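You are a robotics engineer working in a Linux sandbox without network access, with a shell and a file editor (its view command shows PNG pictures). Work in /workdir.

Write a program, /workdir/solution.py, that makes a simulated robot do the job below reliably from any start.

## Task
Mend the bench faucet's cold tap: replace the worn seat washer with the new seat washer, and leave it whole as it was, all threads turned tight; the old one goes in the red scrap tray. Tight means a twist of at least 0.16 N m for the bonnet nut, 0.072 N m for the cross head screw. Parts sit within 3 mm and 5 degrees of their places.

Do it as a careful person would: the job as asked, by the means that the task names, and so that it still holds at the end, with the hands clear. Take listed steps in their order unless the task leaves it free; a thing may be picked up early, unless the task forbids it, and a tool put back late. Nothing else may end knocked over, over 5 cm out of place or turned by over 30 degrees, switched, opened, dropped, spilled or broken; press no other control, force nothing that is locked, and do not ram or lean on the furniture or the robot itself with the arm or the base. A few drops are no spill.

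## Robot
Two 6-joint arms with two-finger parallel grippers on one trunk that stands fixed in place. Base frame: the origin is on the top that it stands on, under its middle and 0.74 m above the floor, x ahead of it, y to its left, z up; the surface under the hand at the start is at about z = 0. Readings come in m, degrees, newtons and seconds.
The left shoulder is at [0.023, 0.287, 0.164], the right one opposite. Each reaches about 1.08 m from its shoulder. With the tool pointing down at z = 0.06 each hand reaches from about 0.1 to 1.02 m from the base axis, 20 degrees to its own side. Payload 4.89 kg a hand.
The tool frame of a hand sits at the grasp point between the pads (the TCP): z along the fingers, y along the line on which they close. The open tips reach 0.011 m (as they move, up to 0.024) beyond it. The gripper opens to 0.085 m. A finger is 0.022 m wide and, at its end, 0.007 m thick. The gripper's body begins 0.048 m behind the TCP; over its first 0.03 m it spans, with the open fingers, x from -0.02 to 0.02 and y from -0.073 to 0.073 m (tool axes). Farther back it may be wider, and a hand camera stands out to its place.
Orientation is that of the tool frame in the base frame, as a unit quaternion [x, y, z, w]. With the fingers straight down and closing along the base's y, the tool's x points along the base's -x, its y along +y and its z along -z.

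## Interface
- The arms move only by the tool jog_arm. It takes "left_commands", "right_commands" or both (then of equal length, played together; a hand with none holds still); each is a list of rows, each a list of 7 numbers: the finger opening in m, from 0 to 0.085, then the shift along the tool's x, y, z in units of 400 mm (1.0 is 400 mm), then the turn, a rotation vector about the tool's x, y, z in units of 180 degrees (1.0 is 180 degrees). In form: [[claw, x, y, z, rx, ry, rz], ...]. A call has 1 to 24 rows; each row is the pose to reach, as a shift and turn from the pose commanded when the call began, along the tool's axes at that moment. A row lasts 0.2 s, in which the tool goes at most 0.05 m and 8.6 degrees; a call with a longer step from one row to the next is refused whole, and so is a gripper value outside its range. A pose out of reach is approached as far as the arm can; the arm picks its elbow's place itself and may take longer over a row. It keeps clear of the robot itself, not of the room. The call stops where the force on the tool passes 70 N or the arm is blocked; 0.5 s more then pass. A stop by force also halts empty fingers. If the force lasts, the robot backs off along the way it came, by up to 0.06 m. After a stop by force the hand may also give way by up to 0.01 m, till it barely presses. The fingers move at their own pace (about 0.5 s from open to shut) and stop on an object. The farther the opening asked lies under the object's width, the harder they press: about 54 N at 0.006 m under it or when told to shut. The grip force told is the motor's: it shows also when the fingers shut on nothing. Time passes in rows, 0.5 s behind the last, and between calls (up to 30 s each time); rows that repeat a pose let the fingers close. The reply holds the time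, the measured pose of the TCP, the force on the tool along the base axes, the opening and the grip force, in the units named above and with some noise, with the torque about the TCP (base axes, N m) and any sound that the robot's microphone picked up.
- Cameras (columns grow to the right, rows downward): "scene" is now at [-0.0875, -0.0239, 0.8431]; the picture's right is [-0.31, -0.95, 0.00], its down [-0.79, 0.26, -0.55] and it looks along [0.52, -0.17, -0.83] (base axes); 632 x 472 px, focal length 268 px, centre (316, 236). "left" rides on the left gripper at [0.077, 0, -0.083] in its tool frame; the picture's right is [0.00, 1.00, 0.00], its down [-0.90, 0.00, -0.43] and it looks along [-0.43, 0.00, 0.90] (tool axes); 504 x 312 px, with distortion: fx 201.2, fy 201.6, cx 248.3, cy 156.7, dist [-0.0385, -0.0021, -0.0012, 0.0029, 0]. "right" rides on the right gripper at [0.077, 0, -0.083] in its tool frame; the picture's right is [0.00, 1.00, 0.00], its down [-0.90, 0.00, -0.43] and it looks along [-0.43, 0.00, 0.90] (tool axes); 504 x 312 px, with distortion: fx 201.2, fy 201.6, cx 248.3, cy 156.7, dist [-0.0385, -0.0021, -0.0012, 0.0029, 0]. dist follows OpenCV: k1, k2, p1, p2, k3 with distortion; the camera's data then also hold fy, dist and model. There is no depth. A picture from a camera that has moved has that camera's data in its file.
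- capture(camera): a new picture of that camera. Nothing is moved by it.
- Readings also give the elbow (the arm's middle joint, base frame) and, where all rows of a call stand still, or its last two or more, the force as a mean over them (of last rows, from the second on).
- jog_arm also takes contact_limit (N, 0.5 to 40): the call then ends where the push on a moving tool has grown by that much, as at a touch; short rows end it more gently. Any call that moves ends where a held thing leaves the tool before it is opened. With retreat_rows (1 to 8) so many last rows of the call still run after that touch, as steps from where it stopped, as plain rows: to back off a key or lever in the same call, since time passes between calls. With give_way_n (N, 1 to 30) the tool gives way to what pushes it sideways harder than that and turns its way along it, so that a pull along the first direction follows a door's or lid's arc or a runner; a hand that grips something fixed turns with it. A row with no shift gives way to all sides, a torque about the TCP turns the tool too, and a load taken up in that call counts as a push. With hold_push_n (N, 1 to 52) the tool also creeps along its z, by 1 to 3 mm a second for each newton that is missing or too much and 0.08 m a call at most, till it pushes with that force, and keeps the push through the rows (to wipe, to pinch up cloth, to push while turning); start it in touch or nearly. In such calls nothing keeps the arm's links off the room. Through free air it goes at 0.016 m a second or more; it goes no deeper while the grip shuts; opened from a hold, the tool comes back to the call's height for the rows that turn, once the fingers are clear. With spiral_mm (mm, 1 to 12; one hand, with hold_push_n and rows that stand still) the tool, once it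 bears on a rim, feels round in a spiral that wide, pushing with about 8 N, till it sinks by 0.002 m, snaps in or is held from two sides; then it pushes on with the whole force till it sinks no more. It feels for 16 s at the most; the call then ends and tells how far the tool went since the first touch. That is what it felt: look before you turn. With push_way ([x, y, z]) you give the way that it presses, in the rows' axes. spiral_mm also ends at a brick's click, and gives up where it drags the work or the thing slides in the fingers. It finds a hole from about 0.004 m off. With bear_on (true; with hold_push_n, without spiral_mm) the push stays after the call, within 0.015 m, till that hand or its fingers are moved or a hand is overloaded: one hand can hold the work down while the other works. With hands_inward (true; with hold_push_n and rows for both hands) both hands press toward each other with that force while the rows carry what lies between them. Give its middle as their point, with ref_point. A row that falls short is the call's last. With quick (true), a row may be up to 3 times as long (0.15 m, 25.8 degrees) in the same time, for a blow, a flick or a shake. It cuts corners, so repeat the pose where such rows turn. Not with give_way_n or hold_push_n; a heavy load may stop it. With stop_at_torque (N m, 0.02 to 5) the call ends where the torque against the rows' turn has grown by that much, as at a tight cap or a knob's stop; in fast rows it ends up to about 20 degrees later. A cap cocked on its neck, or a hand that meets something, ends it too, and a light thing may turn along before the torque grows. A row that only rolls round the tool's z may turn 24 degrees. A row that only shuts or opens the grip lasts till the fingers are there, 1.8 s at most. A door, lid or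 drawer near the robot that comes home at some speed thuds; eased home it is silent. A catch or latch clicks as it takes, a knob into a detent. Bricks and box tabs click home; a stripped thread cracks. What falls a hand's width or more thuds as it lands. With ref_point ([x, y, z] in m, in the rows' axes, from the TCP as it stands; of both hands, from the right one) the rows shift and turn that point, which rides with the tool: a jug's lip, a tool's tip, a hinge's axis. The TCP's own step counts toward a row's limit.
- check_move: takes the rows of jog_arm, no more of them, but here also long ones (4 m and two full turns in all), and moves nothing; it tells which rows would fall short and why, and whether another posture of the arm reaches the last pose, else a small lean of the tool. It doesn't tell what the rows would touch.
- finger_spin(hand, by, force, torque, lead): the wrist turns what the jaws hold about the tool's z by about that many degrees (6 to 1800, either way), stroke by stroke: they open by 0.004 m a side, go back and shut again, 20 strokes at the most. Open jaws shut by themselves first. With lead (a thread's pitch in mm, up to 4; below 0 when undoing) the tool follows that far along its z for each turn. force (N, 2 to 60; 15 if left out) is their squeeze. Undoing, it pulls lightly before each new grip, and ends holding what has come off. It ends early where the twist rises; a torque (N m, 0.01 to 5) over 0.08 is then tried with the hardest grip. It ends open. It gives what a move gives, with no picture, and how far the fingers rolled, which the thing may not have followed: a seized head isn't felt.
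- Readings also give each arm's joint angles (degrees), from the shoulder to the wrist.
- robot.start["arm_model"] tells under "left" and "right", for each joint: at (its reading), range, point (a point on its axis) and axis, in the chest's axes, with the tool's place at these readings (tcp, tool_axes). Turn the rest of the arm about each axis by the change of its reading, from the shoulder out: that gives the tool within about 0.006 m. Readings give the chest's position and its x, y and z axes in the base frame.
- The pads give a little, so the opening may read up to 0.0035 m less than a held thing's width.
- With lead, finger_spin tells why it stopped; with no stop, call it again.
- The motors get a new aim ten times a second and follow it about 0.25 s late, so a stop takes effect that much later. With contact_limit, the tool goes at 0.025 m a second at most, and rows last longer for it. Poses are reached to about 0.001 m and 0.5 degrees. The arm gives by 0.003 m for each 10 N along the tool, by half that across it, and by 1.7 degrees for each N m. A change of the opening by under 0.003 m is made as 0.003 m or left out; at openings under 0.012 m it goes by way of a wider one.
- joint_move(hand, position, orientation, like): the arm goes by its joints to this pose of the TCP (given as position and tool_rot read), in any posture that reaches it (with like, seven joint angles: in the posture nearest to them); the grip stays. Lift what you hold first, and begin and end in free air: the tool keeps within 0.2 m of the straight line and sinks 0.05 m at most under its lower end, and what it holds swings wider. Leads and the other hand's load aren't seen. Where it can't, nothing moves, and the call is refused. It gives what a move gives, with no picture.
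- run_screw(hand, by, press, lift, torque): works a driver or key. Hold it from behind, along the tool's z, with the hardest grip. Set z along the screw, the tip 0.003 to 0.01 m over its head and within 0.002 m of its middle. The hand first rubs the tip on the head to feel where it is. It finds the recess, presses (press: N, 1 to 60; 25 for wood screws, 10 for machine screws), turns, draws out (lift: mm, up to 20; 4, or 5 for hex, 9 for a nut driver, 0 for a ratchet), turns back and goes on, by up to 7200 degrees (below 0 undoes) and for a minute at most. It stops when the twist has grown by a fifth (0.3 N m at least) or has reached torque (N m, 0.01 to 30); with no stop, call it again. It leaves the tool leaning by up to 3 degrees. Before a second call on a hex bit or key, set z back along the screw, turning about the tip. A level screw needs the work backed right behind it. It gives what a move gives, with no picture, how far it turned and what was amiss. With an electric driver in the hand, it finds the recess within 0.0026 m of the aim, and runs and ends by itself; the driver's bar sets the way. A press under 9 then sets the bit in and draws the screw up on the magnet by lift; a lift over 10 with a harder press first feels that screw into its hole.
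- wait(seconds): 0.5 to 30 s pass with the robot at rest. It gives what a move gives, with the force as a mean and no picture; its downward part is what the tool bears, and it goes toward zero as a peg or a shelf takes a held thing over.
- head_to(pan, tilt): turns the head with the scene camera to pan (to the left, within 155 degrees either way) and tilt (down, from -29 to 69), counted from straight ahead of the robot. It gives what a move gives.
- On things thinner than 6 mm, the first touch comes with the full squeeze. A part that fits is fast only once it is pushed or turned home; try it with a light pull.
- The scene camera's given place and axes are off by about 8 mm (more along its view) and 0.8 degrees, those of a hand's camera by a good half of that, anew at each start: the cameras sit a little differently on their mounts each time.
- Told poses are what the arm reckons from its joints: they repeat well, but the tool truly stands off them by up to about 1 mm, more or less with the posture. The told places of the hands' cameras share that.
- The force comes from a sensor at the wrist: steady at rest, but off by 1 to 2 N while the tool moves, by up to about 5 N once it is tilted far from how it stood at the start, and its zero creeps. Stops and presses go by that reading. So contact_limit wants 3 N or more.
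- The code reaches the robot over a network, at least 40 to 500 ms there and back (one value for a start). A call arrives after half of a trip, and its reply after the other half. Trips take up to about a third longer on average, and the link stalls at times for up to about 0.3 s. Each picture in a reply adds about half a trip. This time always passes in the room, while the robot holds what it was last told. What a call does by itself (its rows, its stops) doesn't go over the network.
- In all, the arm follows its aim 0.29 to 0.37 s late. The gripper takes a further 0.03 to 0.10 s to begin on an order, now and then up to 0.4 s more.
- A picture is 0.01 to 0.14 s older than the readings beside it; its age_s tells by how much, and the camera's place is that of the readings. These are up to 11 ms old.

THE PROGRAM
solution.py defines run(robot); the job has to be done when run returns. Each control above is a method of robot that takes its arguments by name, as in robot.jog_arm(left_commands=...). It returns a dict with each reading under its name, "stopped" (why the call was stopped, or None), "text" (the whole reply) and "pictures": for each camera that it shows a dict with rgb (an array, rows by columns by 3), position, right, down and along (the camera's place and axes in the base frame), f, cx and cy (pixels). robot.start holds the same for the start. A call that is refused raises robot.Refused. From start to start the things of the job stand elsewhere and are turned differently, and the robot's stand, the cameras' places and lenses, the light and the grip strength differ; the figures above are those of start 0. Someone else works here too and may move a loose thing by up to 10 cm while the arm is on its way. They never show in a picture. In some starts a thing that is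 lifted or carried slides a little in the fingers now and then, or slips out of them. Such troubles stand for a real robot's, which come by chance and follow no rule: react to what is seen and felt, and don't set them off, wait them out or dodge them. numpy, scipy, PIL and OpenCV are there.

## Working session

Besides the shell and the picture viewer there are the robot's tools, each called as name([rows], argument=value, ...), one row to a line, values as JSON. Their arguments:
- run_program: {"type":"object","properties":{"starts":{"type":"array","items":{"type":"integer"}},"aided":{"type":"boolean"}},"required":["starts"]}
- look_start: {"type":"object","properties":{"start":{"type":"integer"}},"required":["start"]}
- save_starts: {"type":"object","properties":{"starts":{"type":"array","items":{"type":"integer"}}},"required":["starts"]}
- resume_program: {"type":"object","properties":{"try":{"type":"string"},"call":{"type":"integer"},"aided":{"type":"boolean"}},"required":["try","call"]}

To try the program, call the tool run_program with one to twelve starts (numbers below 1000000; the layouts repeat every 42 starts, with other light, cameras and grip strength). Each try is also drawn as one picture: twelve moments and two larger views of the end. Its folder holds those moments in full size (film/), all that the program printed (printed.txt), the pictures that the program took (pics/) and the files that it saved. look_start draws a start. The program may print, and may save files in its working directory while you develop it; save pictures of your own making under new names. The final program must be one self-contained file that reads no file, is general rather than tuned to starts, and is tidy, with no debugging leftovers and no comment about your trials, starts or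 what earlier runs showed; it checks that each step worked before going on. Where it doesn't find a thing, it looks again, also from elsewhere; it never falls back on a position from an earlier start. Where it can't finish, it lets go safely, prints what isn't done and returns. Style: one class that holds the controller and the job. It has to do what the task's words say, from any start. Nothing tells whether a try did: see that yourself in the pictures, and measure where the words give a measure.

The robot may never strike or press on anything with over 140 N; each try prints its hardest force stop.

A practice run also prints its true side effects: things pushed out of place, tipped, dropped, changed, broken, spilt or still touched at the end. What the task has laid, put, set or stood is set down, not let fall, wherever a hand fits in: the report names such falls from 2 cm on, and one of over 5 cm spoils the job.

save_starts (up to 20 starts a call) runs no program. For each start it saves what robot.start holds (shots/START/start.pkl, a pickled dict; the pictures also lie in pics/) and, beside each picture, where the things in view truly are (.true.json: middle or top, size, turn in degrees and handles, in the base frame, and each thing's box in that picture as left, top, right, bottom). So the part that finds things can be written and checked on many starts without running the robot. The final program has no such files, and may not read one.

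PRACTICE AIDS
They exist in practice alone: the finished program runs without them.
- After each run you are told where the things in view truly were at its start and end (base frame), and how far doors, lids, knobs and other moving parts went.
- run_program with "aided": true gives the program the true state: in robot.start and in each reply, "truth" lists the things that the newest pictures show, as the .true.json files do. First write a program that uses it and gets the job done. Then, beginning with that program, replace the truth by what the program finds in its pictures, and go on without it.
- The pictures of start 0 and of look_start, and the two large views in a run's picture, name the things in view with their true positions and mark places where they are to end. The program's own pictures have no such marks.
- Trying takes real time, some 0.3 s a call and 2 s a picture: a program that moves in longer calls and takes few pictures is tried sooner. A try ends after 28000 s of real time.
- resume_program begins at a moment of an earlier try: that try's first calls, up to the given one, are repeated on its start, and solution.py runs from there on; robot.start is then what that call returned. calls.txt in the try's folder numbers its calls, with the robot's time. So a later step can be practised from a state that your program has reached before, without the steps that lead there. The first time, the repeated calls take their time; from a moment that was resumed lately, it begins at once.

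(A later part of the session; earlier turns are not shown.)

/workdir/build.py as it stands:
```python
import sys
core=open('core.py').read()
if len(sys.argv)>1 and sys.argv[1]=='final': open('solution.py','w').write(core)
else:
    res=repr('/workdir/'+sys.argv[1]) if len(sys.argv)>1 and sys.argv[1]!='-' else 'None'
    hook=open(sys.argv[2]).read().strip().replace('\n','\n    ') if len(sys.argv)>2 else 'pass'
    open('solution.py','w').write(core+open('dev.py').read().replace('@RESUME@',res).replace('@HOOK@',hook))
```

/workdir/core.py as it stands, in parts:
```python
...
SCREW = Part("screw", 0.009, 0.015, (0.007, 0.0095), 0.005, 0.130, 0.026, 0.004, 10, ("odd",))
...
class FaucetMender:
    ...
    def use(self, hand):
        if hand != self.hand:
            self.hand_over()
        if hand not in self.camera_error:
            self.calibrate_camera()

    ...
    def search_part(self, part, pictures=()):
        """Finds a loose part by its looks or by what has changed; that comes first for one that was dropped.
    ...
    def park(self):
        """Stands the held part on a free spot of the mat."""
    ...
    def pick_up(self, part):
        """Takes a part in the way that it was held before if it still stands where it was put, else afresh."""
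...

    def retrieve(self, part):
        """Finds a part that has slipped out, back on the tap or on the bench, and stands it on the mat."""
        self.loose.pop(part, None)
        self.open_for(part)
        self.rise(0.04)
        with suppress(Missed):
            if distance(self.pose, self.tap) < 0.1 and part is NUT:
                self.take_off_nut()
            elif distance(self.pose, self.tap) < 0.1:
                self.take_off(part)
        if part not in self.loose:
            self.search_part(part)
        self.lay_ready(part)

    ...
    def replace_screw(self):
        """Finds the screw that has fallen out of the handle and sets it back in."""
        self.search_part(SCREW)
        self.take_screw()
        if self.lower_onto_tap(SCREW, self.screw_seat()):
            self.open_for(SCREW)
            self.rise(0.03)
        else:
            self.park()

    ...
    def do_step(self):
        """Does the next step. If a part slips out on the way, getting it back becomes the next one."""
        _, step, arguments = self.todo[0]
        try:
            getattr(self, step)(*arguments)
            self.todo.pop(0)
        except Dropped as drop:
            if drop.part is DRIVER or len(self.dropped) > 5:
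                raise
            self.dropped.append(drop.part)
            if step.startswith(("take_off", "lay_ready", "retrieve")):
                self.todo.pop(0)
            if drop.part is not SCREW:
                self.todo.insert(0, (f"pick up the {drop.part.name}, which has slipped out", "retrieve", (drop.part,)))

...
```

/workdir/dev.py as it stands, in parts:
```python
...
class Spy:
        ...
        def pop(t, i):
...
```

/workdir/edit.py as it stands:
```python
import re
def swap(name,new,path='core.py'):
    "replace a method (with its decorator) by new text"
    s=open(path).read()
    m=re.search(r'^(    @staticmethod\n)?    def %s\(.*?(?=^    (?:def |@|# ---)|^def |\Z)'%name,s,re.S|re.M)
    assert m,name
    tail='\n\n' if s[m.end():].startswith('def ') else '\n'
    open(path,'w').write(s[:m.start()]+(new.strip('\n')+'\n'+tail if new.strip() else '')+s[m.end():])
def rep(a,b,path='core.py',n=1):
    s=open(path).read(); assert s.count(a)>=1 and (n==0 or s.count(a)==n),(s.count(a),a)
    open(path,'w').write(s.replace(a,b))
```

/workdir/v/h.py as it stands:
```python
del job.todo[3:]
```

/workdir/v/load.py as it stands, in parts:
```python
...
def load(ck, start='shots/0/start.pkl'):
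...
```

run_program(starts=[110,111,112,113,114,115,116,117,118,119,120,121])

```text
start 110: the program ran to its end; ended at 1091 s after 621 calls; force stops 0; side effects: none; picture: runs/076_start110/film.png
truly, at the start (base frame, m): bench faucet middle [0.232, -0.098, 0.077], turned -110.0 degrees; fluted cold handle middle [0.241, -0.156, 0.116], turned -110.0 degrees; blue button cap middle [0.241, -0.156, 0.144], turned -110.0 degrees; scrap top [0.275, -0.349, 0.004], turned -108.0 degrees; faucet leaflet middle [0.565, -0.17, 0.133], turned -92.0 degrees; short cross screwdriver middle [0.344, 0.201, 0.086], turned -96.0 degrees; red shop towel middle [0.273, -0.674, 0.018], its own corners [[0.229, -0.665, 0.001], [0.193, -0.732, 0.015], [0.312, -0.822, 0.003], [0.291, -0.547, 0.001]], 33% lying open
truly, at the end (base frame, m): bench faucet middle [0.231, -0.099, 0.077], turned -111.0 degrees; new seat washer middle [0.241, -0.156, 0.096], turned -62.0 degrees; fluted cold handle middle [0.241, -0.156, 0.116], turned -111.0 degrees; blue button cap middle [0.241, -0.156, 0.144], turned -111.0 degrees; worn seat washer middle [0.304, -0.32, 0.01], turned 172.0 degrees; scrap top [0.275, -0.349, 0.004], turned -108.0 degrees; faucet leaflet middle [0.565, -0.17, 0.133], turned -92.0 degrees; red scrap tray middle [0.275, -0.349, 0.011], turned -108.0 degrees
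The cold tap has its new washer and is whole again.

start 111: the program ran to its end; ended at 1162 s after 663 calls; force stops 0; side effects: none; picture: runs/076_start111/film.png
truly, at the start (base frame, m): bench faucet middle [0.243, -0.137, 0.077], turned -104.0 degrees; fluted cold handle middle [0.259, -0.193, 0.116], turned -104.0 degrees; blue button cap middle [0.259, -0.193, 0.144], turned -104.0 degrees; faucet leaflet middle [0.578, -0.2, 0.133], turned -89.0 degrees; short cross screwdriver middle [0.366, 0.13, 0.086], turned -89.0 degrees; red shop towel middle [0.273, -0.674, 0.018], its own corners [[0.229, -0.665, 0.001], [0.193, -0.732, 0.015], [0.312, -0.822, 0.003], [0.291, -0.547, 0.001]], 33% lying open; red scrap tray middle [0.299, -0.386, 0.011], turned -63.0 degrees
truly, at the end (base frame, m): bench faucet middle [0.243, -0.137, 0.077], turned -104.0 degrees; new seat washer middle [0.259, -0.193, 0.096], turned -11.0 degrees; fluted cold handle middle [0.259, -0.193, 0.116], turned -103.0 degrees; blue button cap middle [0.259, -0.193, 0.144], turned 177.0 degrees; worn seat washer middle [0.323, -0.395, 0.01], turned 156.0 degrees; scrap top [0.299, -0.386, 0.004], turned -63.0 degrees; faucet leaflet middle [0.578, -0.2, 0.133], turned -89.0 degrees; red scrap tray middle [0.299, -0.386, 0.011], turned -63.0 degrees
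The cold tap has its new washer and is whole again.

start 112: the program ran to its end; ended at 1012 s after 583 calls; force stops 0; side effects: none; picture: runs/076_start112/film.png
truly, at the start (base frame, m): bench faucet middle [0.309, -0.161, 0.077], turned -66.0 degrees; new seat washer middle [0.188, 0.21, 0.015], turned 23.0 degrees; fluted cold handle middle [0.356, -0.195, 0.116], turned -66.0 degrees; blue button cap middle [0.356, -0.195, 0.144], turned -66.0 degrees; scrap top [0.322, -0.485, 0.004], turned -83.0 degrees; short cross screwdriver middle [0.351, 0.159, 0.086], turned -93.0 degrees; faucet leaflet middle [0.62, -0.185, 0.133], turned -88.0 degrees; red scrap tray middle [0.322, -0.485, 0.011], turned -83.0 degrees; faucet parts board middle [0.291, 0.181, 0.03], turned -93.0 degrees
truly, at the end (base frame, m): bench faucet middle [0.309, -0.161, 0.077], turned -66.0 degrees; new seat washer middle [0.356, -0.195, 0.096], turned -62.0 degrees; fluted cold handle middle [0.356, -0.195, 0.116], turned -66.0 degrees; blue button cap middle [0.356, -0.195, 0.144], turned -66.0 degrees; worn seat washer middle [0.322, -0.485, 0.01], turned -44.0 degrees; scrap top [0.322, -0.485, 0.004], turned -83.0 degrees; faucet leaflet middle [0.62, -0.185, 0.133], turned -88.0 degrees
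The cold tap has its new washer and is whole again.

start 113: the program ran to its end; ended at 1212 s after 751 calls; force stops 0; side effects: none; picture: runs/076_start113/film.png
truly, at the start (base frame, m): bench faucet middle [0.242, -0.075, 0.077], turned -64.0 degrees; fluted cold handle middle [0.291, -0.108, 0.116], turned -64.0 degrees; blue button cap middle [0.291, -0.108, 0.144], turned -64.0 degrees; scrap top [0.336, -0.357, 0.004], turned -74.0 degrees; faucet leaflet middle [0.614, -0.058, 0.133], turned -94.0 degrees; short cross screwdriver middle [0.422, 0.288, 0.086], turned -91.0 degrees; red shop towel middle [0.323, -0.624, 0.018], its own corners [[0.279, -0.615, 0.001], [0.243, -0.682, 0.015], [0.362, -0.772, 0.003], [0.341, -0.497, 0.001]], 33% lying open; red scrap tray middle [0.336, -0.357, 0.011], turned -74.0 degrees
truly, at the end (base frame, m): bench faucet middle [0.242, -0.075, 0.077], turned -64.0 degrees; fluted cold handle middle [0.291, -0.108, 0.116], turned -64.0 degrees; blue button cap middle [0.291, -0.108, 0.144], turned -64.0 degrees; scrap top [0.336, -0.357, 0.004], turned -74.0 degrees; short cross screwdriver middle [0.418, 0.285, 0.086], turned -91.0 degrees; faucet parts board middle [0.359, 0.307, 0.03], turned -91.0 degrees; red shop towel middle [0.323, -0.624, 0.018], its own corners [[0.279, -0.615, 0.001], [0.243, -0.682, 0.015], [0.362, -0.772, 0.003], [0.341, -0.497, 0.001]], 33% lying open
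The cold tap has its new washer and is whole again.

start 114: the program ran to its end; ended at 1068 s after 613 calls; force stops 0; side effects: none; picture: runs/076_start114/film.png
truly, at the start (base frame, m): bench faucet middle [0.31, -0.191, 0.077], turned -91.0 degrees; fluted cold handle middle [0.339, -0.242, 0.116], turned -91.0 degrees; blue button cap middle [0.339, -0.242, 0.144], turned -91.0 degrees; scrap top [0.3, -0.419, 0.004], turned -106.0 degrees; faucet leaflet middle [0.573, -0.146, 0.133], turned -87.0 degrees; short cross screwdriver middle [0.32, 0.122, 0.086], turned -88.0 degrees
truly, at the end (base frame, m): bench faucet middle [0.309, -0.191, 0.077], turned -91.0 degrees; new seat washer middle [0.338, -0.242, 0.096], turned 118.0 degrees; fluted cold handle middle [0.338, -0.242, 0.116], turned -90.0 degrees; blue button cap middle [0.338, -0.242, 0.144], turned -90.0 degrees; worn seat washer middle [0.323, -0.405, 0.01], turned 154.0 degrees; scrap top [0.3, -0.419, 0.004], turned -106.0 degrees; faucet leaflet middle [0.573, -0.146, 0.133], turned -87.0 degrees; red scrap tray middle [0.3, -0.419, 0.011], turned -106.0 degrees
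The cold tap has its new washer and is whole again.

start 115: the program ran to its end; ended at 1014 s after 574 calls; force stops 0; side effects: none; picture: runs/076_start115/film.png
truly, at the start (base frame, m): bench faucet middle [0.261, 0.063, 0.077], turned -130.0 degrees; fluted cold handle middle [0.251, 0.006, 0.116], turned -130.0 degrees; blue button cap middle [0.251, 0.006, 0.144], turned -130.0 degrees; scrap top [0.288, -0.216, 0.004], turned -112.0 degrees; faucet leaflet middle [0.566, 0.067, 0.133], turned -86.0 degrees; short cross screwdriver middle [0.352, 0.401, 0.086], turned -91.0 degrees; faucet parts board middle [0.291, 0.422, 0.03], turned -91.0 degrees; red scrap tray middle [0.288, -0.216, 0.011], turned -112.0 degrees
truly, at the end (base frame, m): bench faucet middle [0.261, 0.064, 0.077], turned -130.0 degrees; fluted cold handle middle [0.251, 0.006, 0.116], turned -130.0 degrees; blue button cap middle [0.251, 0.006, 0.144], turned -130.0 degrees; bonnet nut middle [0.251, 0.006, 0.099], turned 16.0 degrees; worn seat washer middle [0.289, -0.217, 0.01], turned -78.0 degrees; scrap top [0.288, -0.216, 0.004], turned -112.0 degrees; short cross screwdriver middle [0.351, 0.402, 0.086], turned -91.0 degrees; faucet leaflet middle [0.566, 0.067, 0.133], turned -86.0 degrees; faucet parts board middle [0.291, 0.421, 0.03], turned -91.0 degrees
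The cold tap has its new washer and is whole again.

start 116: the program ran to its end; ended at 1045 s after 589 calls; force stops 0; side effects: none; picture: runs/076_start116/film.png
truly, at the start (base frame, m): bench faucet middle [0.278, 0.15, 0.077], turned -79.0 degrees; fluted cold handle middle [0.316, 0.106, 0.116], turned -79.0 degrees; blue button cap middle [0.316, 0.106, 0.144], turned -79.0 degrees; scrap top [0.323, -0.18, 0.004], turned -103.0 degrees; short cross screwdriver middle [0.395, 0.47, 0.086], turned -99.0 degrees; faucet leaflet middle [0.625, 0.14, 0.133], turned -90.0 degrees; faucet parts board middle [0.338, 0.499, 0.03], turned -99.0 degrees; red scrap tray middle [0.323, -0.18, 0.011], turned -103.0 degrees
truly, at the end (base frame, m): bench faucet middle [0.278, 0.15, 0.077], turned -79.0 degrees; fluted cold handle middle [0.316, 0.106, 0.116], turned -79.0 degrees; blue button cap middle [0.316, 0.106, 0.144], turned -79.0 degrees; bonnet nut middle [0.316, 0.106, 0.099], turned 90.0 degrees; scrap top [0.323, -0.18, 0.004], turned -103.0 degrees; short cross screwdriver middle [0.393, 0.471, 0.086], turned -100.0 degrees; faucet leaflet middle [0.625, 0.14, 0.133], turned -90.0 degrees
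The cold tap has its new washer and is whole again.

start 117: the program ran to its end; ended at 1212 s after 634 calls; force stops 0; side effects: none; picture: runs/076_start117/film.png
truly, at the start (base frame, m): bench faucet middle [0.305, 0.141, 0.077], turned -89.0 degrees; fluted cold handle middle [0.335, 0.091, 0.116], turned -89.0 degrees; blue button cap middle [0.335, 0.091, 0.144], turned -89.0 degrees; scrap top [0.312, -0.186, 0.004], turned -86.0 degrees; short cross screwdriver middle [0.422, 0.479, 0.086], turned -92.0 degrees; red scrap tray middle [0.312, -0.186, 0.011], turned -86.0 degrees; faucet leaflet middle [0.626, 0.116, 0.133], turned -89.0 degrees; faucet parts board middle [0.361, 0.501, 0.03], turned -92.0 degrees
truly, at the end (base frame, m): bench faucet middle [0.304, 0.141, 0.077], turned -89.0 degrees; fluted cold handle middle [0.335, 0.091, 0.116], turned -169.0 degrees; blue button cap middle [0.335, 0.091, 0.144], turned -88.0 degrees; worn seat washer middle [0.312, -0.186, 0.01], turned -56.0 degrees; scrap top [0.313, -0.186, 0.004], turned -86.0 degrees; short cross screwdriver middle [0.419, 0.48, 0.086], turned -91.0 degrees; faucet leaflet middle [0.626, 0.116, 0.133], turned -89.0 degrees
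The cold tap has its new washer and is whole again.

start 118: the program ran to its end; ended at 1286 s after 679 calls; force stops 0; side effects: none; picture: runs/076_start118/film.png
truly, at the start (base frame, m): bench faucet middle [0.272, -0.058, 0.077], turned -50.0 degrees; fluted cold handle middle [0.327, -0.078, 0.116], turned -50.0 degrees; blue button cap middle [0.327, -0.078, 0.144], turned -50.0 degrees; scrap top [0.336, -0.368, 0.004], turned -66.0 degrees; faucet leaflet middle [0.625, -0.06, 0.133], turned -90.0 degrees; red scrap tray middle [0.336, -0.368, 0.011], turned -66.0 degrees; short cross screwdriver middle [0.407, 0.28, 0.086], turned -81.0 degrees; red shop towel middle [0.323, -0.624, 0.018], its own corners [[0.279, -0.615, 0.001], [0.243, -0.682, 0.015], [0.362, -0.772, 0.003], [0.341, -0.497, 0.001]], 33% lying open
truly, at the end (base frame, m): bench faucet middle [0.272, -0.058, 0.077], turned -50.0 degrees; fluted cold handle middle [0.327, -0.078, 0.116], turned -49.0 degrees; blue button cap middle [0.327, -0.079, 0.144], turned -49.0 degrees; scrap top [0.336, -0.368, 0.004], turned -66.0 degrees; short cross screwdriver middle [0.406, 0.28, 0.086], turned -80.0 degrees; faucet parts board middle [0.342, 0.291, 0.03], turned -80.0 degrees; red shop towel middle [0.323, -0.624, 0.018], its own corners [[0.279, -0.615, 0.001], [0.243, -0.682, 0.015], [0.362, -0.772, 0.003], [0.341, -0.497, 0.001]], 33% lying open
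The cold tap has its new washer and is whole again.

start 119: the program ran to its end; ended at 1026 s after 607 calls; force stops 0; side effects: none; picture: runs/076_start119/film.png
truly, at the start (base frame, m): bench faucet middle [0.265, 0.13, 0.077], turned -65.0 degrees; fluted cold handle middle [0.313, 0.096, 0.116], turned -65.0 degrees; blue button cap middle [0.313, 0.096, 0.144], turned -65.0 degrees; scrap top [0.303, -0.165, 0.004], turned -76.0 degrees; short cross screwdriver middle [0.419, 0.478, 0.086], turned -95.0 degrees; faucet leaflet middle [0.625, 0.14, 0.133], turned -90.0 degrees; faucet parts board middle [0.36, 0.503, 0.03], turned -95.0 degrees; red scrap tray middle [0.303, -0.165, 0.011], turned -76.0 degrees
truly, at the end (base frame, m): bench faucet middle [0.265, 0.13, 0.077], turned -66.0 degrees; fluted cold handle middle [0.312, 0.096, 0.116], turned -66.0 degrees; blue button cap middle [0.313, 0.095, 0.144], turned -66.0 degrees; bonnet nut middle [0.312, 0.096, 0.099], turned 88.0 degrees; scrap top [0.303, -0.166, 0.004], turned -76.0 degrees; short cross screwdriver middle [0.417, 0.478, 0.086], turned -95.0 degrees; faucet leaflet middle [0.625, 0.14, 0.133], turned -90.0 degrees
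The cold tap has its new washer and is whole again.

start 120: the program ran to its end; ended at 1022 s after 647 calls; force stops 0; side effects: none; picture: runs/076_start120/film.png
truly, at the start (base frame, m): bench faucet middle [0.291, 0.151, 0.077], turned -63.0 degrees; new seat washer middle [0.236, 0.359, 0.015], turned 26.0 degrees; fluted cold handle middle [0.34, 0.119, 0.116], turned -63.0 degrees; blue button cap middle [0.34, 0.119, 0.144], turned -63.0 degrees; scrap top [0.317, -0.157, 0.004], turned -121.0 degrees; short cross screwdriver middle [0.415, 0.443, 0.086], turned -92.0 degrees; faucet leaflet middle [0.623, 0.128, 0.133], turned -90.0 degrees; red scrap tray middle [0.317, -0.157, 0.011], turned -121.0 degrees; faucet parts board middle [0.354, 0.464, 0.03], turned -92.0 degrees
truly, at the end (base frame, m): bench faucet middle [0.291, 0.151, 0.077], turned -63.0 degrees; fluted cold handle middle [0.339, 0.118, 0.116], turned 176.0 degrees; blue button cap middle [0.45, 0.22, 0.007], turned -63.0 degrees; worn seat washer middle [0.317, -0.16, 0.01], turned -53.0 degrees; scrap top [0.314, -0.16, 0.004], turned -122.0 degrees; red scrap tray middle [0.314, -0.16, 0.011], turned -122.0 degrees
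Stopped: the screw is not to be seen. Not done: fit the handle and its screw; tighten the screw; fit the cap; clear the hand.

start 121: the program ran to its end; ended at 1308 s after 692 calls; force stops 0; side effects: none; picture: runs/076_start121/film.png
truly, at the start (base frame, m): bench faucet middle [0.377, -0.075, 0.077], turned -95.0 degrees; fluted cold handle middle [0.401, -0.128, 0.116], turned -95.0 degrees; blue button cap middle [0.401, -0.128, 0.144], turned -95.0 degrees; scrap top [0.294, -0.309, 0.004], turned -55.0 degrees; short cross screwdriver middle [0.341, 0.22, 0.086], turned -96.0 degrees; faucet leaflet middle [0.622, -0.044, 0.133], turned -91.0 degrees
truly, at the end (base frame, m): bench faucet middle [0.376, -0.075, 0.077], turned -95.0 degrees; new seat washer middle [0.401, -0.128, 0.096], turned -13.0 degrees; fluted cold handle middle [0.401, -0.128, 0.116], turned -90.0 degrees; blue button cap middle [0.401, -0.128, 0.144], turned -79.0 degrees; worn seat washer middle [0.307, -0.299, 0.01], turned 177.0 degrees; scrap top [0.294, -0.309, 0.004], turned -55.0 degrees; red scrap tray middle [0.294, -0.309, 0.011], turned -55.0 degrees
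The cold tap has its new washer and is whole again.
```

View /workdir/runs/076_start120/film.png

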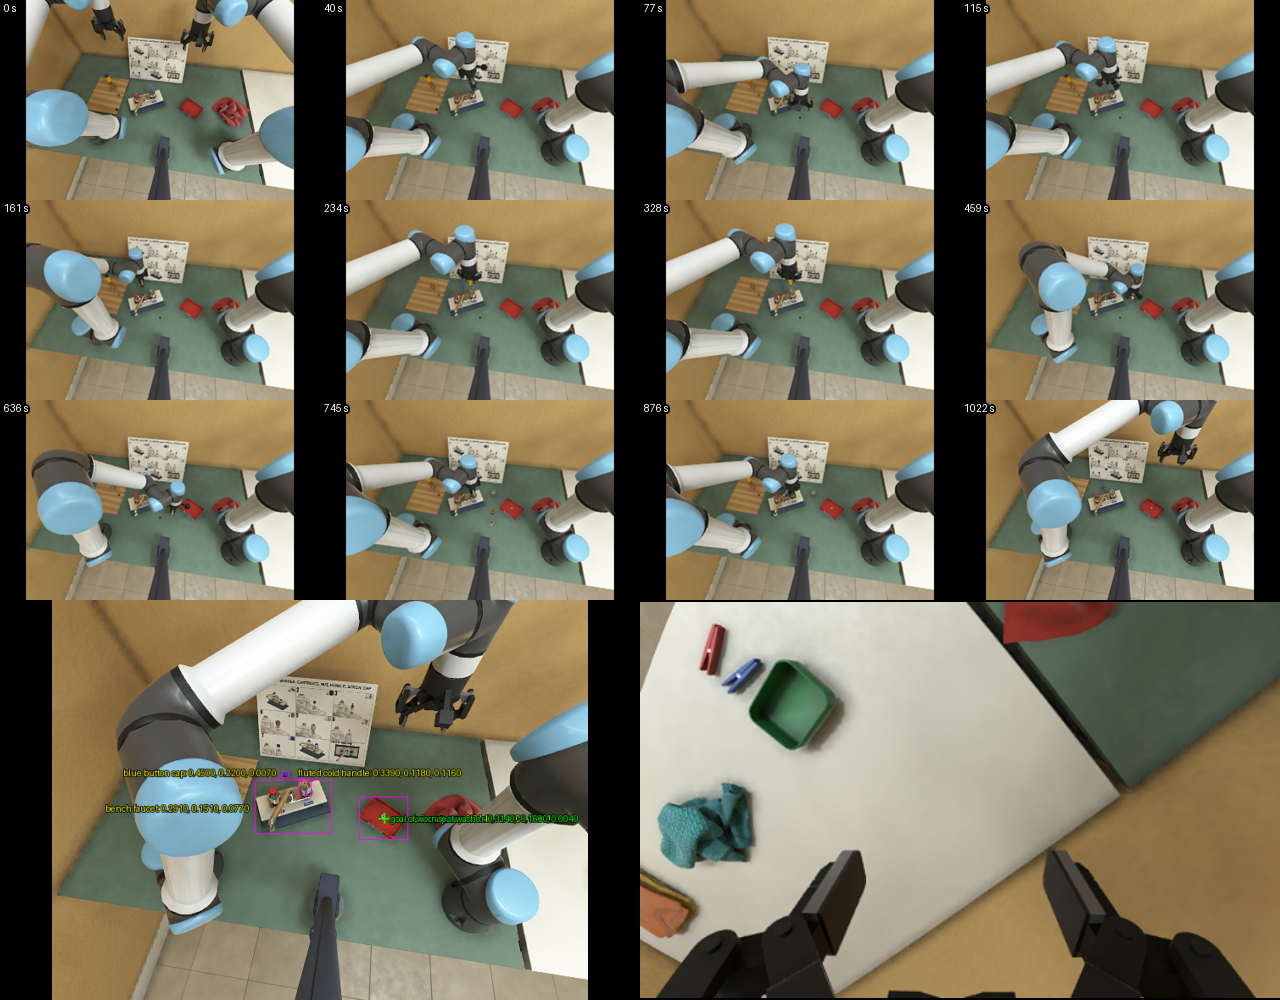

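```bash
cd /workdir && ls runs/076_start120/pics/*.png | xargs -n1 basename | tr '\n' ' '; cat v/seq.py; grep -n capture runs/076_start120/calls.txt | cut -d: -f2 | tr '\n' ';'
```

```text
000_left.png 000_right.png 000_scene.png 003_right.png 008_left.png 012_left.png 016_left.png 019_left.png 023_left.png 025_left.png 029_left.png 032_left.png 036_left.png 042_left.png 072_left.png 140_left.png 143_left.png 150_left.png 153_left.png 154_left.png 160_left.png 165_left.png 172_left.png 181_left.png 191_left.png 198_left.png 205_left.png 209_left.png 216_left.png 223_left.png 230_left.png 239_left.png 240_left.png 266_left.png 270_left.png 273_left.png 276_left.png 278_left.png 281_left.png 284_left.png 287_left.png 293_left.png 313_left.png 320_left.png 366_left.png 371_left.png 471_left.png 481_left.png 511_left.png 537_left.png 606_left.png 638_left.png 641_left.png 645_left.png 648_left.png 650_left.png 653_left.png 656_left.png 659_left.png 663_left.png 667_left.png 671_left.png 675_left.png 679_left.png 683_left.png 687_left.png 693_left.png 697_left.png 701_left.png import sys,glob,json,re
run=sys.argv[1]
caps=[l.split() for l in open(f'runs/{run}/calls.txt') if 'capture' in l]
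fs=sorted([f for f in glob.glob(f'runs/{run}/pics/*.json') if '/000_' not in f],key=lambda f:int(f.split('/')[-1].split('_')[0]))
print(len(caps),len(fs))
import numpy as np
lo,hi=(int(a) for a in sys.argv[2:4]) if len(sys.argv)>3 else (0,9999)
for c,f in zip(caps,fs):
    if lo<=int(c[0])<=hi:
        d=json.load(open(f)); p=np.array(d['position']); y=np.array(d['right']); z=-0.43*np.array(d['down'])+0.9*np.array(d['along']); x=np.cross(y,z)
        print(c[0],c[1],f.split('/')[-1][:-5],(1000*(p-0.077*x+0.083*z)).round(),'yaw %.0f'%np.degrees(np.arctan2(-y[0],y[1])),'lean %.0f'%np.degrees(np.arccos(np.clip(-z[2]/np.linalg.norm(z),-1,1))))
3 3.9 s capture;7 9.6 s capture;10 20.6 s capture;13 23.8 s capture;16 27.0 s capture;19 30.1 s capture;21 31.8 s capture;24 35.0 s capture;27 38.1 s capture;30 41.2 s capture;35 47.1 s capture;59 81.9 s capture;115 172.3 s capture;118 175.5 s capture;124 186.2 s capture;127 191.2 s capture;128 191.3 s capture;133 199.9 s capture;137 204.2 s capture;143 217.8 s capture;151 234.2 s capture;160 251.8 s capture;166 266.3 s capture;172 280.8 s capture;176 285.2 s capture;182 299.8 s capture;188 314.2 s capture;194 328.5 s capture;203 343.3 s capture;204 343.4 s capture;228 386.7 s capture;231 389.8 s capture;234 393.0 s capture;237 396.2 s capture;239 397.9 s capture;242 401.1 s capture;245 404.2 s capture;248 407.4 s capture;253 414.0 s capture;272 441.0 s capture;279 447.6 s capture;322 517.2 s capture;327 520.8 s capture;422 701.7 s capture;431 717.4 s capture;460 761.2 s capture;485 802.8 s capture;552 914.5 s capture;583 967.3 s capture;586 970.4 s capture;589 973.6 s capture;592 976.7 s capture;594 978.4 s capture;597 981.5 s capture;600 984.7 s capture;603 987.8 s capture;607 992.6 s capture;611 995.2 s capture;615 996.9 s capture;619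 1000.1 s capture;623 1003.6 s capture;627 1006.6 s capture;631 1009.0 s capture;637 1014.1 s capture;641 1016.9 s capture;645 1019.6 s capture;
```

```bash
cd /workdir && python v/seq.py 076_start120 200 700 && python - <<'EOF'
from PIL import Image, ImageDraw
import numpy as np
t=[]
for n in (638,641,645,648,650,653,656,659):
    im=Image.open('runs/076_start120/pics/%03d_left.png'%n).convert('RGB').resize((756,468),Image.BICUBIC); ImageDraw.Draw(im).text((4,4),str(n),fill=(255,255,0)); t.append(np.array(im))
Image.fromarray(np.vstack([np.hstack(t[i:i+2]) for i in range(0,8,2)])).save('v/o.png')
EOF
```

```text
66 66
203 343.3 239_left [423. 445. 227.] yaw 28 lean 0
204 343.4 240_left [423. 445. 227.] yaw 28 lean 0
228 386.7 266_left [339. 125. 318.] yaw 118 lean 0
231 389.8 270_left [346. 123. 318.] yaw 28 lean 0
234 393.0 273_left [343. 115. 319.] yaw -62 lean 0
237 396.2 276_left [336. 118. 318.] yaw -152 lean 0
239 397.9 278_left [336. 117. 218.] yaw -152 lean 0
242 401.1 281_left [343. 115. 218.] yaw -62 lean 0
245 404.2 284_left [345. 122. 218.] yaw 28 lean 0
248 407.4 287_left [338. 124. 218.] yaw 118 lean 0
253 414.0 293_left [ 421. -105.   74.] yaw 20 lean 0
272 441.0 313_left [416. -18.  75.] yaw 20 lean 0
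279 447.6 320_left [401. -30.  74.] yaw -30 lean 0
322 517.2 366_left [410. -16.  74.] yaw 110 lean 0
327 520.8 371_left [412. -21.  75.] yaw 60 lean 0
422 701.7 471_left [ 322. -162.  201.] yaw -54 lean 0
431 717.4 481_left [225.  52.  76.] yaw 29 lean 0
460 761.2 511_left [194. -36.  75.] yaw -63 lean 0
485 802.8 537_left [271. -25.  81.] yaw 87 lean 0
552 914.5 606_left [416. -21.  87.] yaw 60 lean 0
583 967.3 638_left [338. 125. 319.] yaw 118 lean 0
586 970.4 641_left [346. 122. 318.] yaw 28 lean 0
589 973.6 645_left [343. 116. 318.] yaw -62 lean 0
592 976.7 648_left [336. 118. 318.] yaw -152 lean 0
594 978.4 650_left [336. 119. 218.] yaw -152 lean 0
597 981.5 653_left [343. 116. 218.] yaw -62 lean 0
600 984.7 656_left [346. 123. 218.] yaw 28 lean 0
603 987.8 659_left [339. 125. 218.] yaw 118 lean 0
607 992.6 663_left [304.  50. 388.] yaw 0 lean 12
611 995.2 667_left [344. 249. 387.] yaw -0 lean 12
615 996.9 671_left [405. 199. 387.] yaw -0 lean 12
619 1000.1 675_left [ 364. -150.  388.] yaw 0 lean 12
623 1003.6 679_left [284. 249. 388.] yaw 0 lean 12
627 1006.6 683_left [464.  -1. 387.] yaw 0 lean 12
631 1009.0 687_left [300. 100. 387.] yaw -0 lean 30
637 1014.1 693_left [388. 369. 388.] yaw -0 lean 3
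641 1016.9 697_left [387.  98. 388.] yaw -0 lean 3
645 1019.6 701_left [ 386. -172.  388.] yaw -0 lean 3
```

View /workdir/v/o.png

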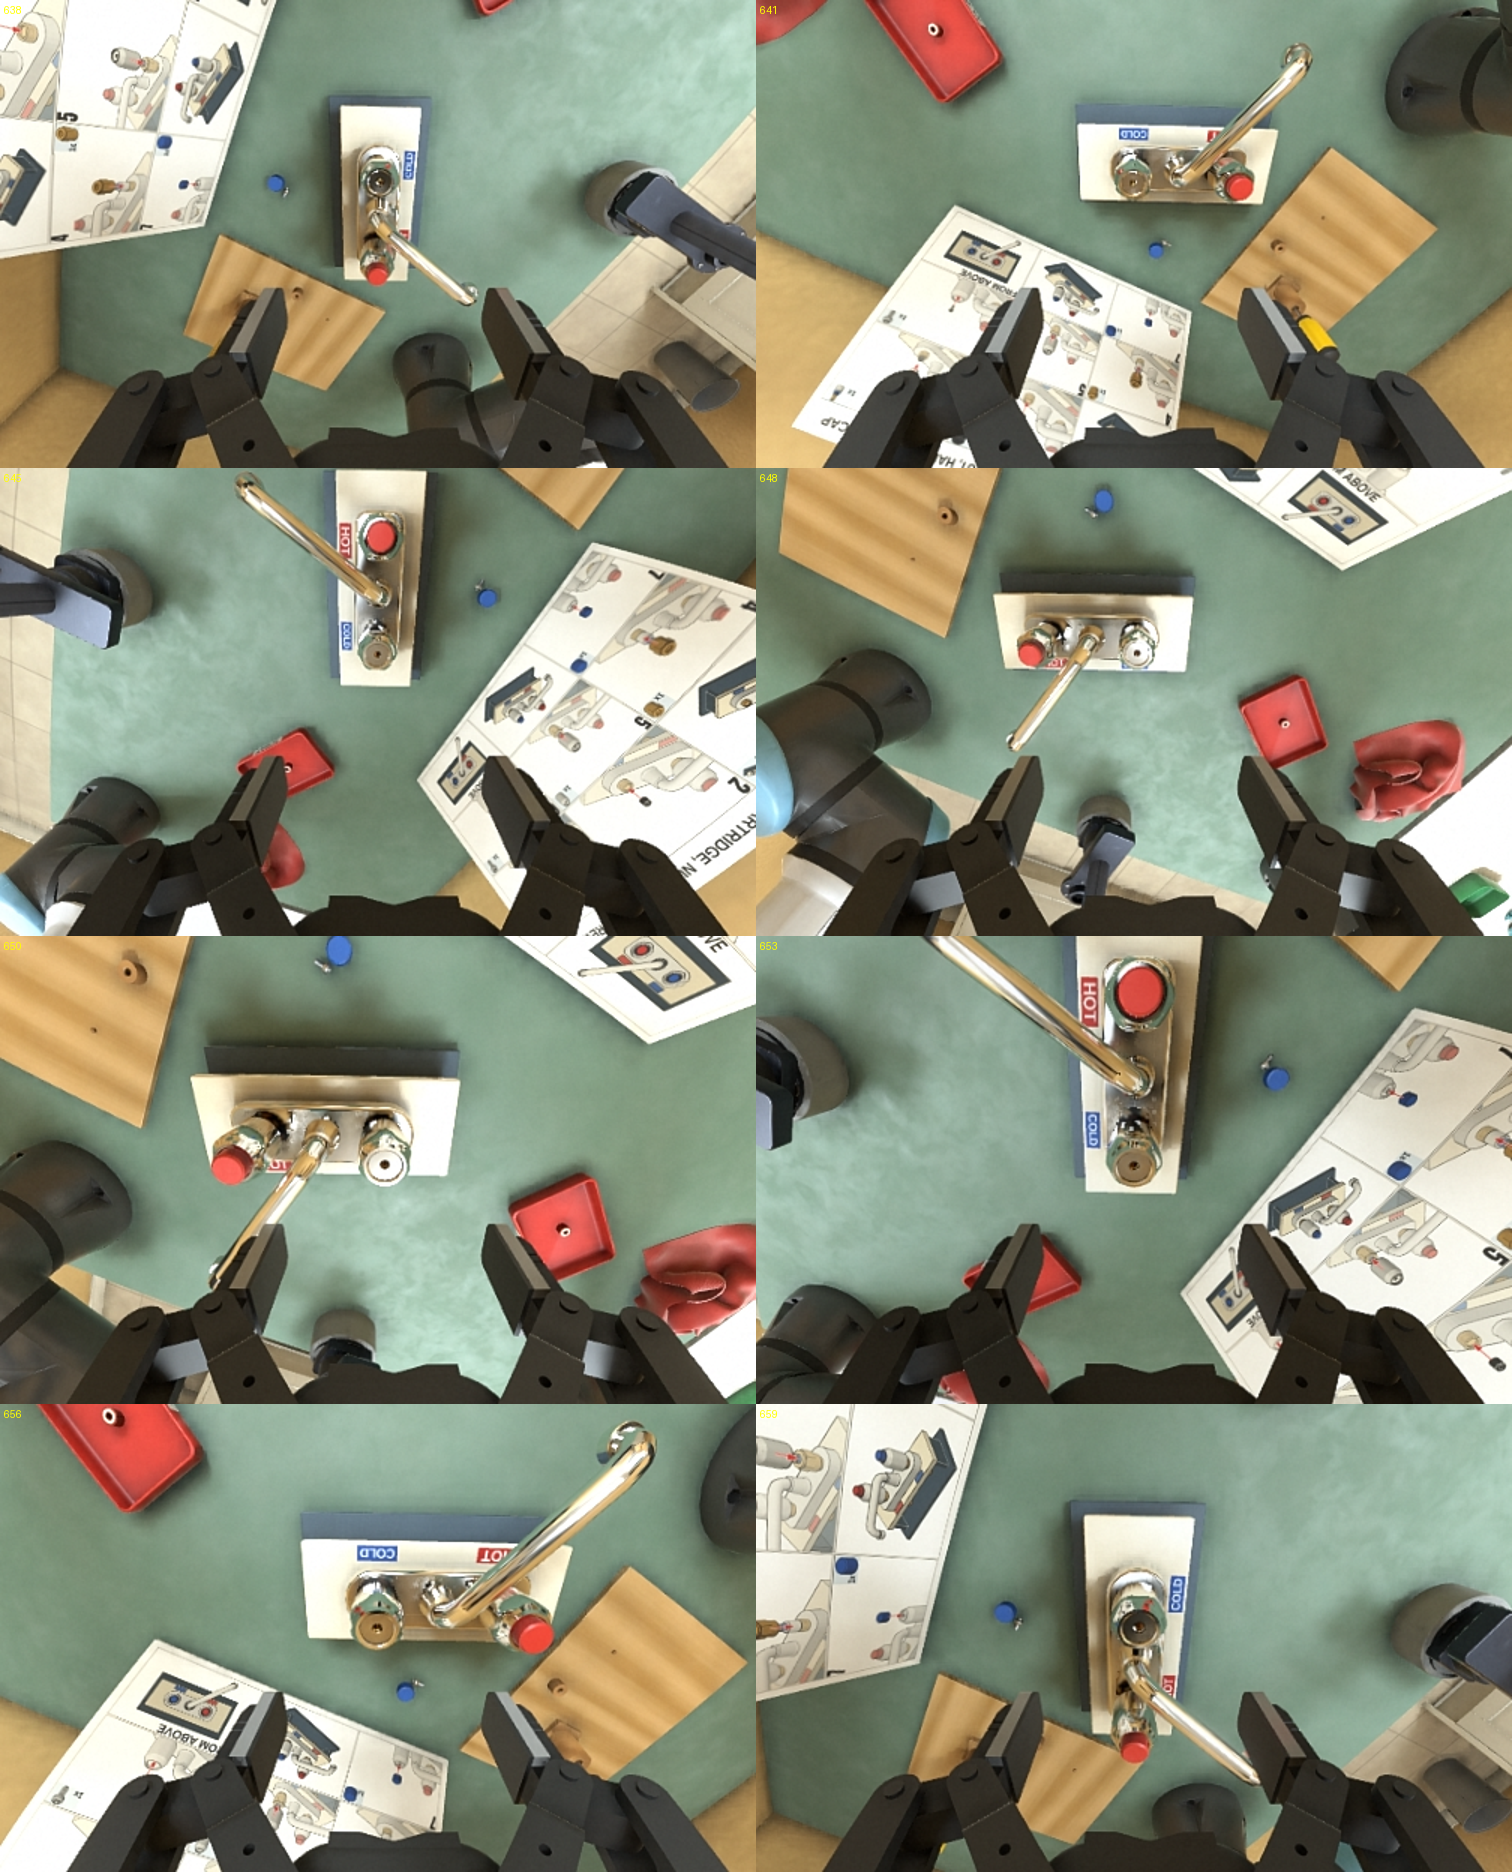

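```bash
cd /workdir && cat > v/e77.py <<'EOF'
import sys; sys.path.insert(0,'.')
from edit import *
rep('''    def retrieve(self, part):''','''    def search_fallen(self, part):
        """Finds a part that has fallen. As it may lie unseen against a parked one, these are moved aside in turn."""
        for other in list(self.parked):
            with suppress(NotSeen):
                return self.search_part(part)
            self.use(self.worker)
            vacated = self.loose[other]
            self.pick_up(other)
            self.loose[part] = vacated
            self.park()
        self.search_part(part)

    def retrieve(self, part):''')
rep('''        if part not in self.loose:
            self.search_part(part)
''','''        if part not in self.loose:
            self.search_fallen(part)
''')
rep('''        self.search_part(SCREW)
''','''        self.search_fallen(SCREW)
''')
rep('''            if step.startswith(("take_off", "lay_ready", "retrieve")):''','''            if step.startswith("take_off") or step in ("lay_ready", "retrieve") and drop.part in arguments:''')
EOF
python v/e77.py; awk 'length>120' core.py; echo 'del job.todo[4:]' > v/h.py; python build.py - v/h.py; sed -n 565,584p runs/076_start120/calls.txt
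```

```text
565 939.6 s jog_arm
566 941.6 s jog_arm
567 942.7 s jog_arm
568 944.5 s jog_arm
569 946.4 s jog_arm
570 947.9 s jog_arm
571 949.0 s jog_arm
572 950.1 s jog_arm
573 951.9 s jog_arm
574 953.2 s jog_arm
575 954.9 s jog_arm
576 956.1 s jog_arm
577 958.0 s jog_arm
578 959.1 s jog_arm
579 959.9 s check_move
580 961.0 s jog_arm
581 964.1 s jog_arm
582 967.2 s jog_arm
583 967.3 s capture
584 969.2 s jog_arm
```

run_program(starts=[120], aided=true)

```text
start 120: the program ran to its end; ended at 211 s after 147 calls; force stops 0; side effects: none; picture: runs/077_start120/film.png
truly, at the start (base frame, m): bench faucet middle [0.291, 0.151, 0.077], turned -63.0 degrees; new seat washer middle [0.236, 0.359, 0.015], turned 26.0 degrees; fluted cold handle middle [0.34, 0.119, 0.116], turned -63.0 degrees; blue button cap middle [0.34, 0.119, 0.144], turned -63.0 degrees; scrap top [0.317, -0.157, 0.004], turned -121.0 degrees; short cross screwdriver middle [0.415, 0.443, 0.086], turned -92.0 degrees; faucet leaflet middle [0.623, 0.128, 0.133], turned -90.0 degrees; red scrap tray middle [0.317, -0.157, 0.011], turned -121.0 degrees; faucet parts board middle [0.354, 0.464, 0.03], turned -92.0 degrees
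truly, at the end (base frame, m): bench faucet middle [0.291, 0.151, 0.077], turned -63.0 degrees; new seat washer middle [0.22, 0.049, 0.006], turned 21.0 degrees; fluted cold handle middle [0.34, 0.119, 0.116], turned -63.0 degrees; blue button cap middle [0.449, 0.21, 0.007], turned -63.0 degrees; scrap top [0.317, -0.157, 0.004], turned -121.0 degrees; faucet leaflet middle [0.623, 0.128, 0.133], turned -90.0 degrees; short cross screwdriver middle [0.415, 0.443, 0.086], turned -92.0 degrees; faucet parts board middle [0.354, 0.464, 0.03], turned -92.0 degrees; red scrap tray middle [0.317, -0.157, 0.011], turned -121.0 degrees
The cold tap has its new washer and is whole again.
```

```bash
cd /workdir && ls runs/077_start120/*.pkl && python - <<'EOF'
import pickle,glob,re,numpy as np
f=sorted(glob.glob('runs/077_start120/x_ck*.pkl'),key=lambda f:int(re.findall(r'ck(\d+)',f)[0]))[-1]
d=pickle.load(open(f,'rb')); print(d['parked'],d['loose'],d['fitted_yaw'],d['gap'],d['hand'],d['pose'])
d['parked']['blue cap'][:2]=(0.45,0.22)
d['loose']={'blue cap':(np.array([0.45,0.22,0]),),'worn washer':(np.array([0.317,-0.16,0]),)}
d['parked'].pop('new washer'); d['dropped']=['handle']; d['screw_level']=0.143; d['todo']=4; d['n']=578; d['gap']['left']=0.0
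pickle.dump(d,open('v/ck120.pkl','wb'))
EOF
python build.py v/ck120.pkl
```

```text
runs/077_start120/x_ck106.pkl
runs/077_start120/x_ck129.pkl
runs/077_start120/x_ck147.pkl
runs/077_start120/x_ck7.pkl
{'new washer': array([ 0.2204    ,  0.0484    ,  0.0278    , 10.21247328,  0.        ]), 'blue cap': array([ 4.49900000e-01,  2.09600000e-01,  2.90000000e-02, -6.35004451e+01,
        0.00000000e+00])} {'new washer': (array([0.2204, 0.0484, 0.    ]), None, array([], shape=(0, 3), dtype=float64), False), 'blue cap': (array([0.4499, 0.2096, 0.    ]), None, array([], shape=(0, 3), dtype=float64), False)} {'blue cap': np.float64(-63.43325323158121)} {'left': 0.037, 'right': 0.085} left [ 4.49840000e-01  2.09570000e-01  7.91300000e-02 -6.35004451e+01
  6.03249931e-02]
```

resume_program(try="076_start120", call=578, aided=true)

```text
start 120: the program ran to its end; ended at 1143 s after 182 calls; force stops 0; side effects: none; picture: runs/078_start120/film.png
truly, at the start (base frame, m): bench faucet middle [0.291, 0.151, 0.077], turned -63.0 degrees; new seat washer middle [0.236, 0.359, 0.015], turned 26.0 degrees; fluted cold handle middle [0.34, 0.119, 0.116], turned -63.0 degrees; blue button cap middle [0.34, 0.119, 0.144], turned -63.0 degrees; scrap top [0.317, -0.157, 0.004], turned -121.0 degrees; short cross screwdriver middle [0.415, 0.443, 0.086], turned -92.0 degrees; faucet leaflet middle [0.623, 0.128, 0.133], turned -90.0 degrees; red scrap tray middle [0.317, -0.157, 0.011], turned -121.0 degrees; faucet parts board middle [0.354, 0.464, 0.03], turned -92.0 degrees
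truly, at the end (base frame, m): bench faucet middle [0.291, 0.151, 0.077], turned -63.0 degrees; fluted cold handle middle [0.339, 0.118, 0.116], turned 176.0 degrees; blue button cap middle [0.45, 0.22, 0.007], turned -63.0 degrees; worn seat washer middle [0.317, -0.16, 0.01], turned -53.0 degrees; scrap top [0.314, -0.16, 0.004], turned -122.0 degrees; faucet leaflet middle [0.631, 0.127, 0.133], turned -90.0 degrees; short cross screwdriver middle [0.415, 0.443, 0.086], turned -92.0 degrees
Stopped: no hand can reach the screw. Not done: fit the handle and its screw; tighten the screw; fit the cap; clear the hand.
```

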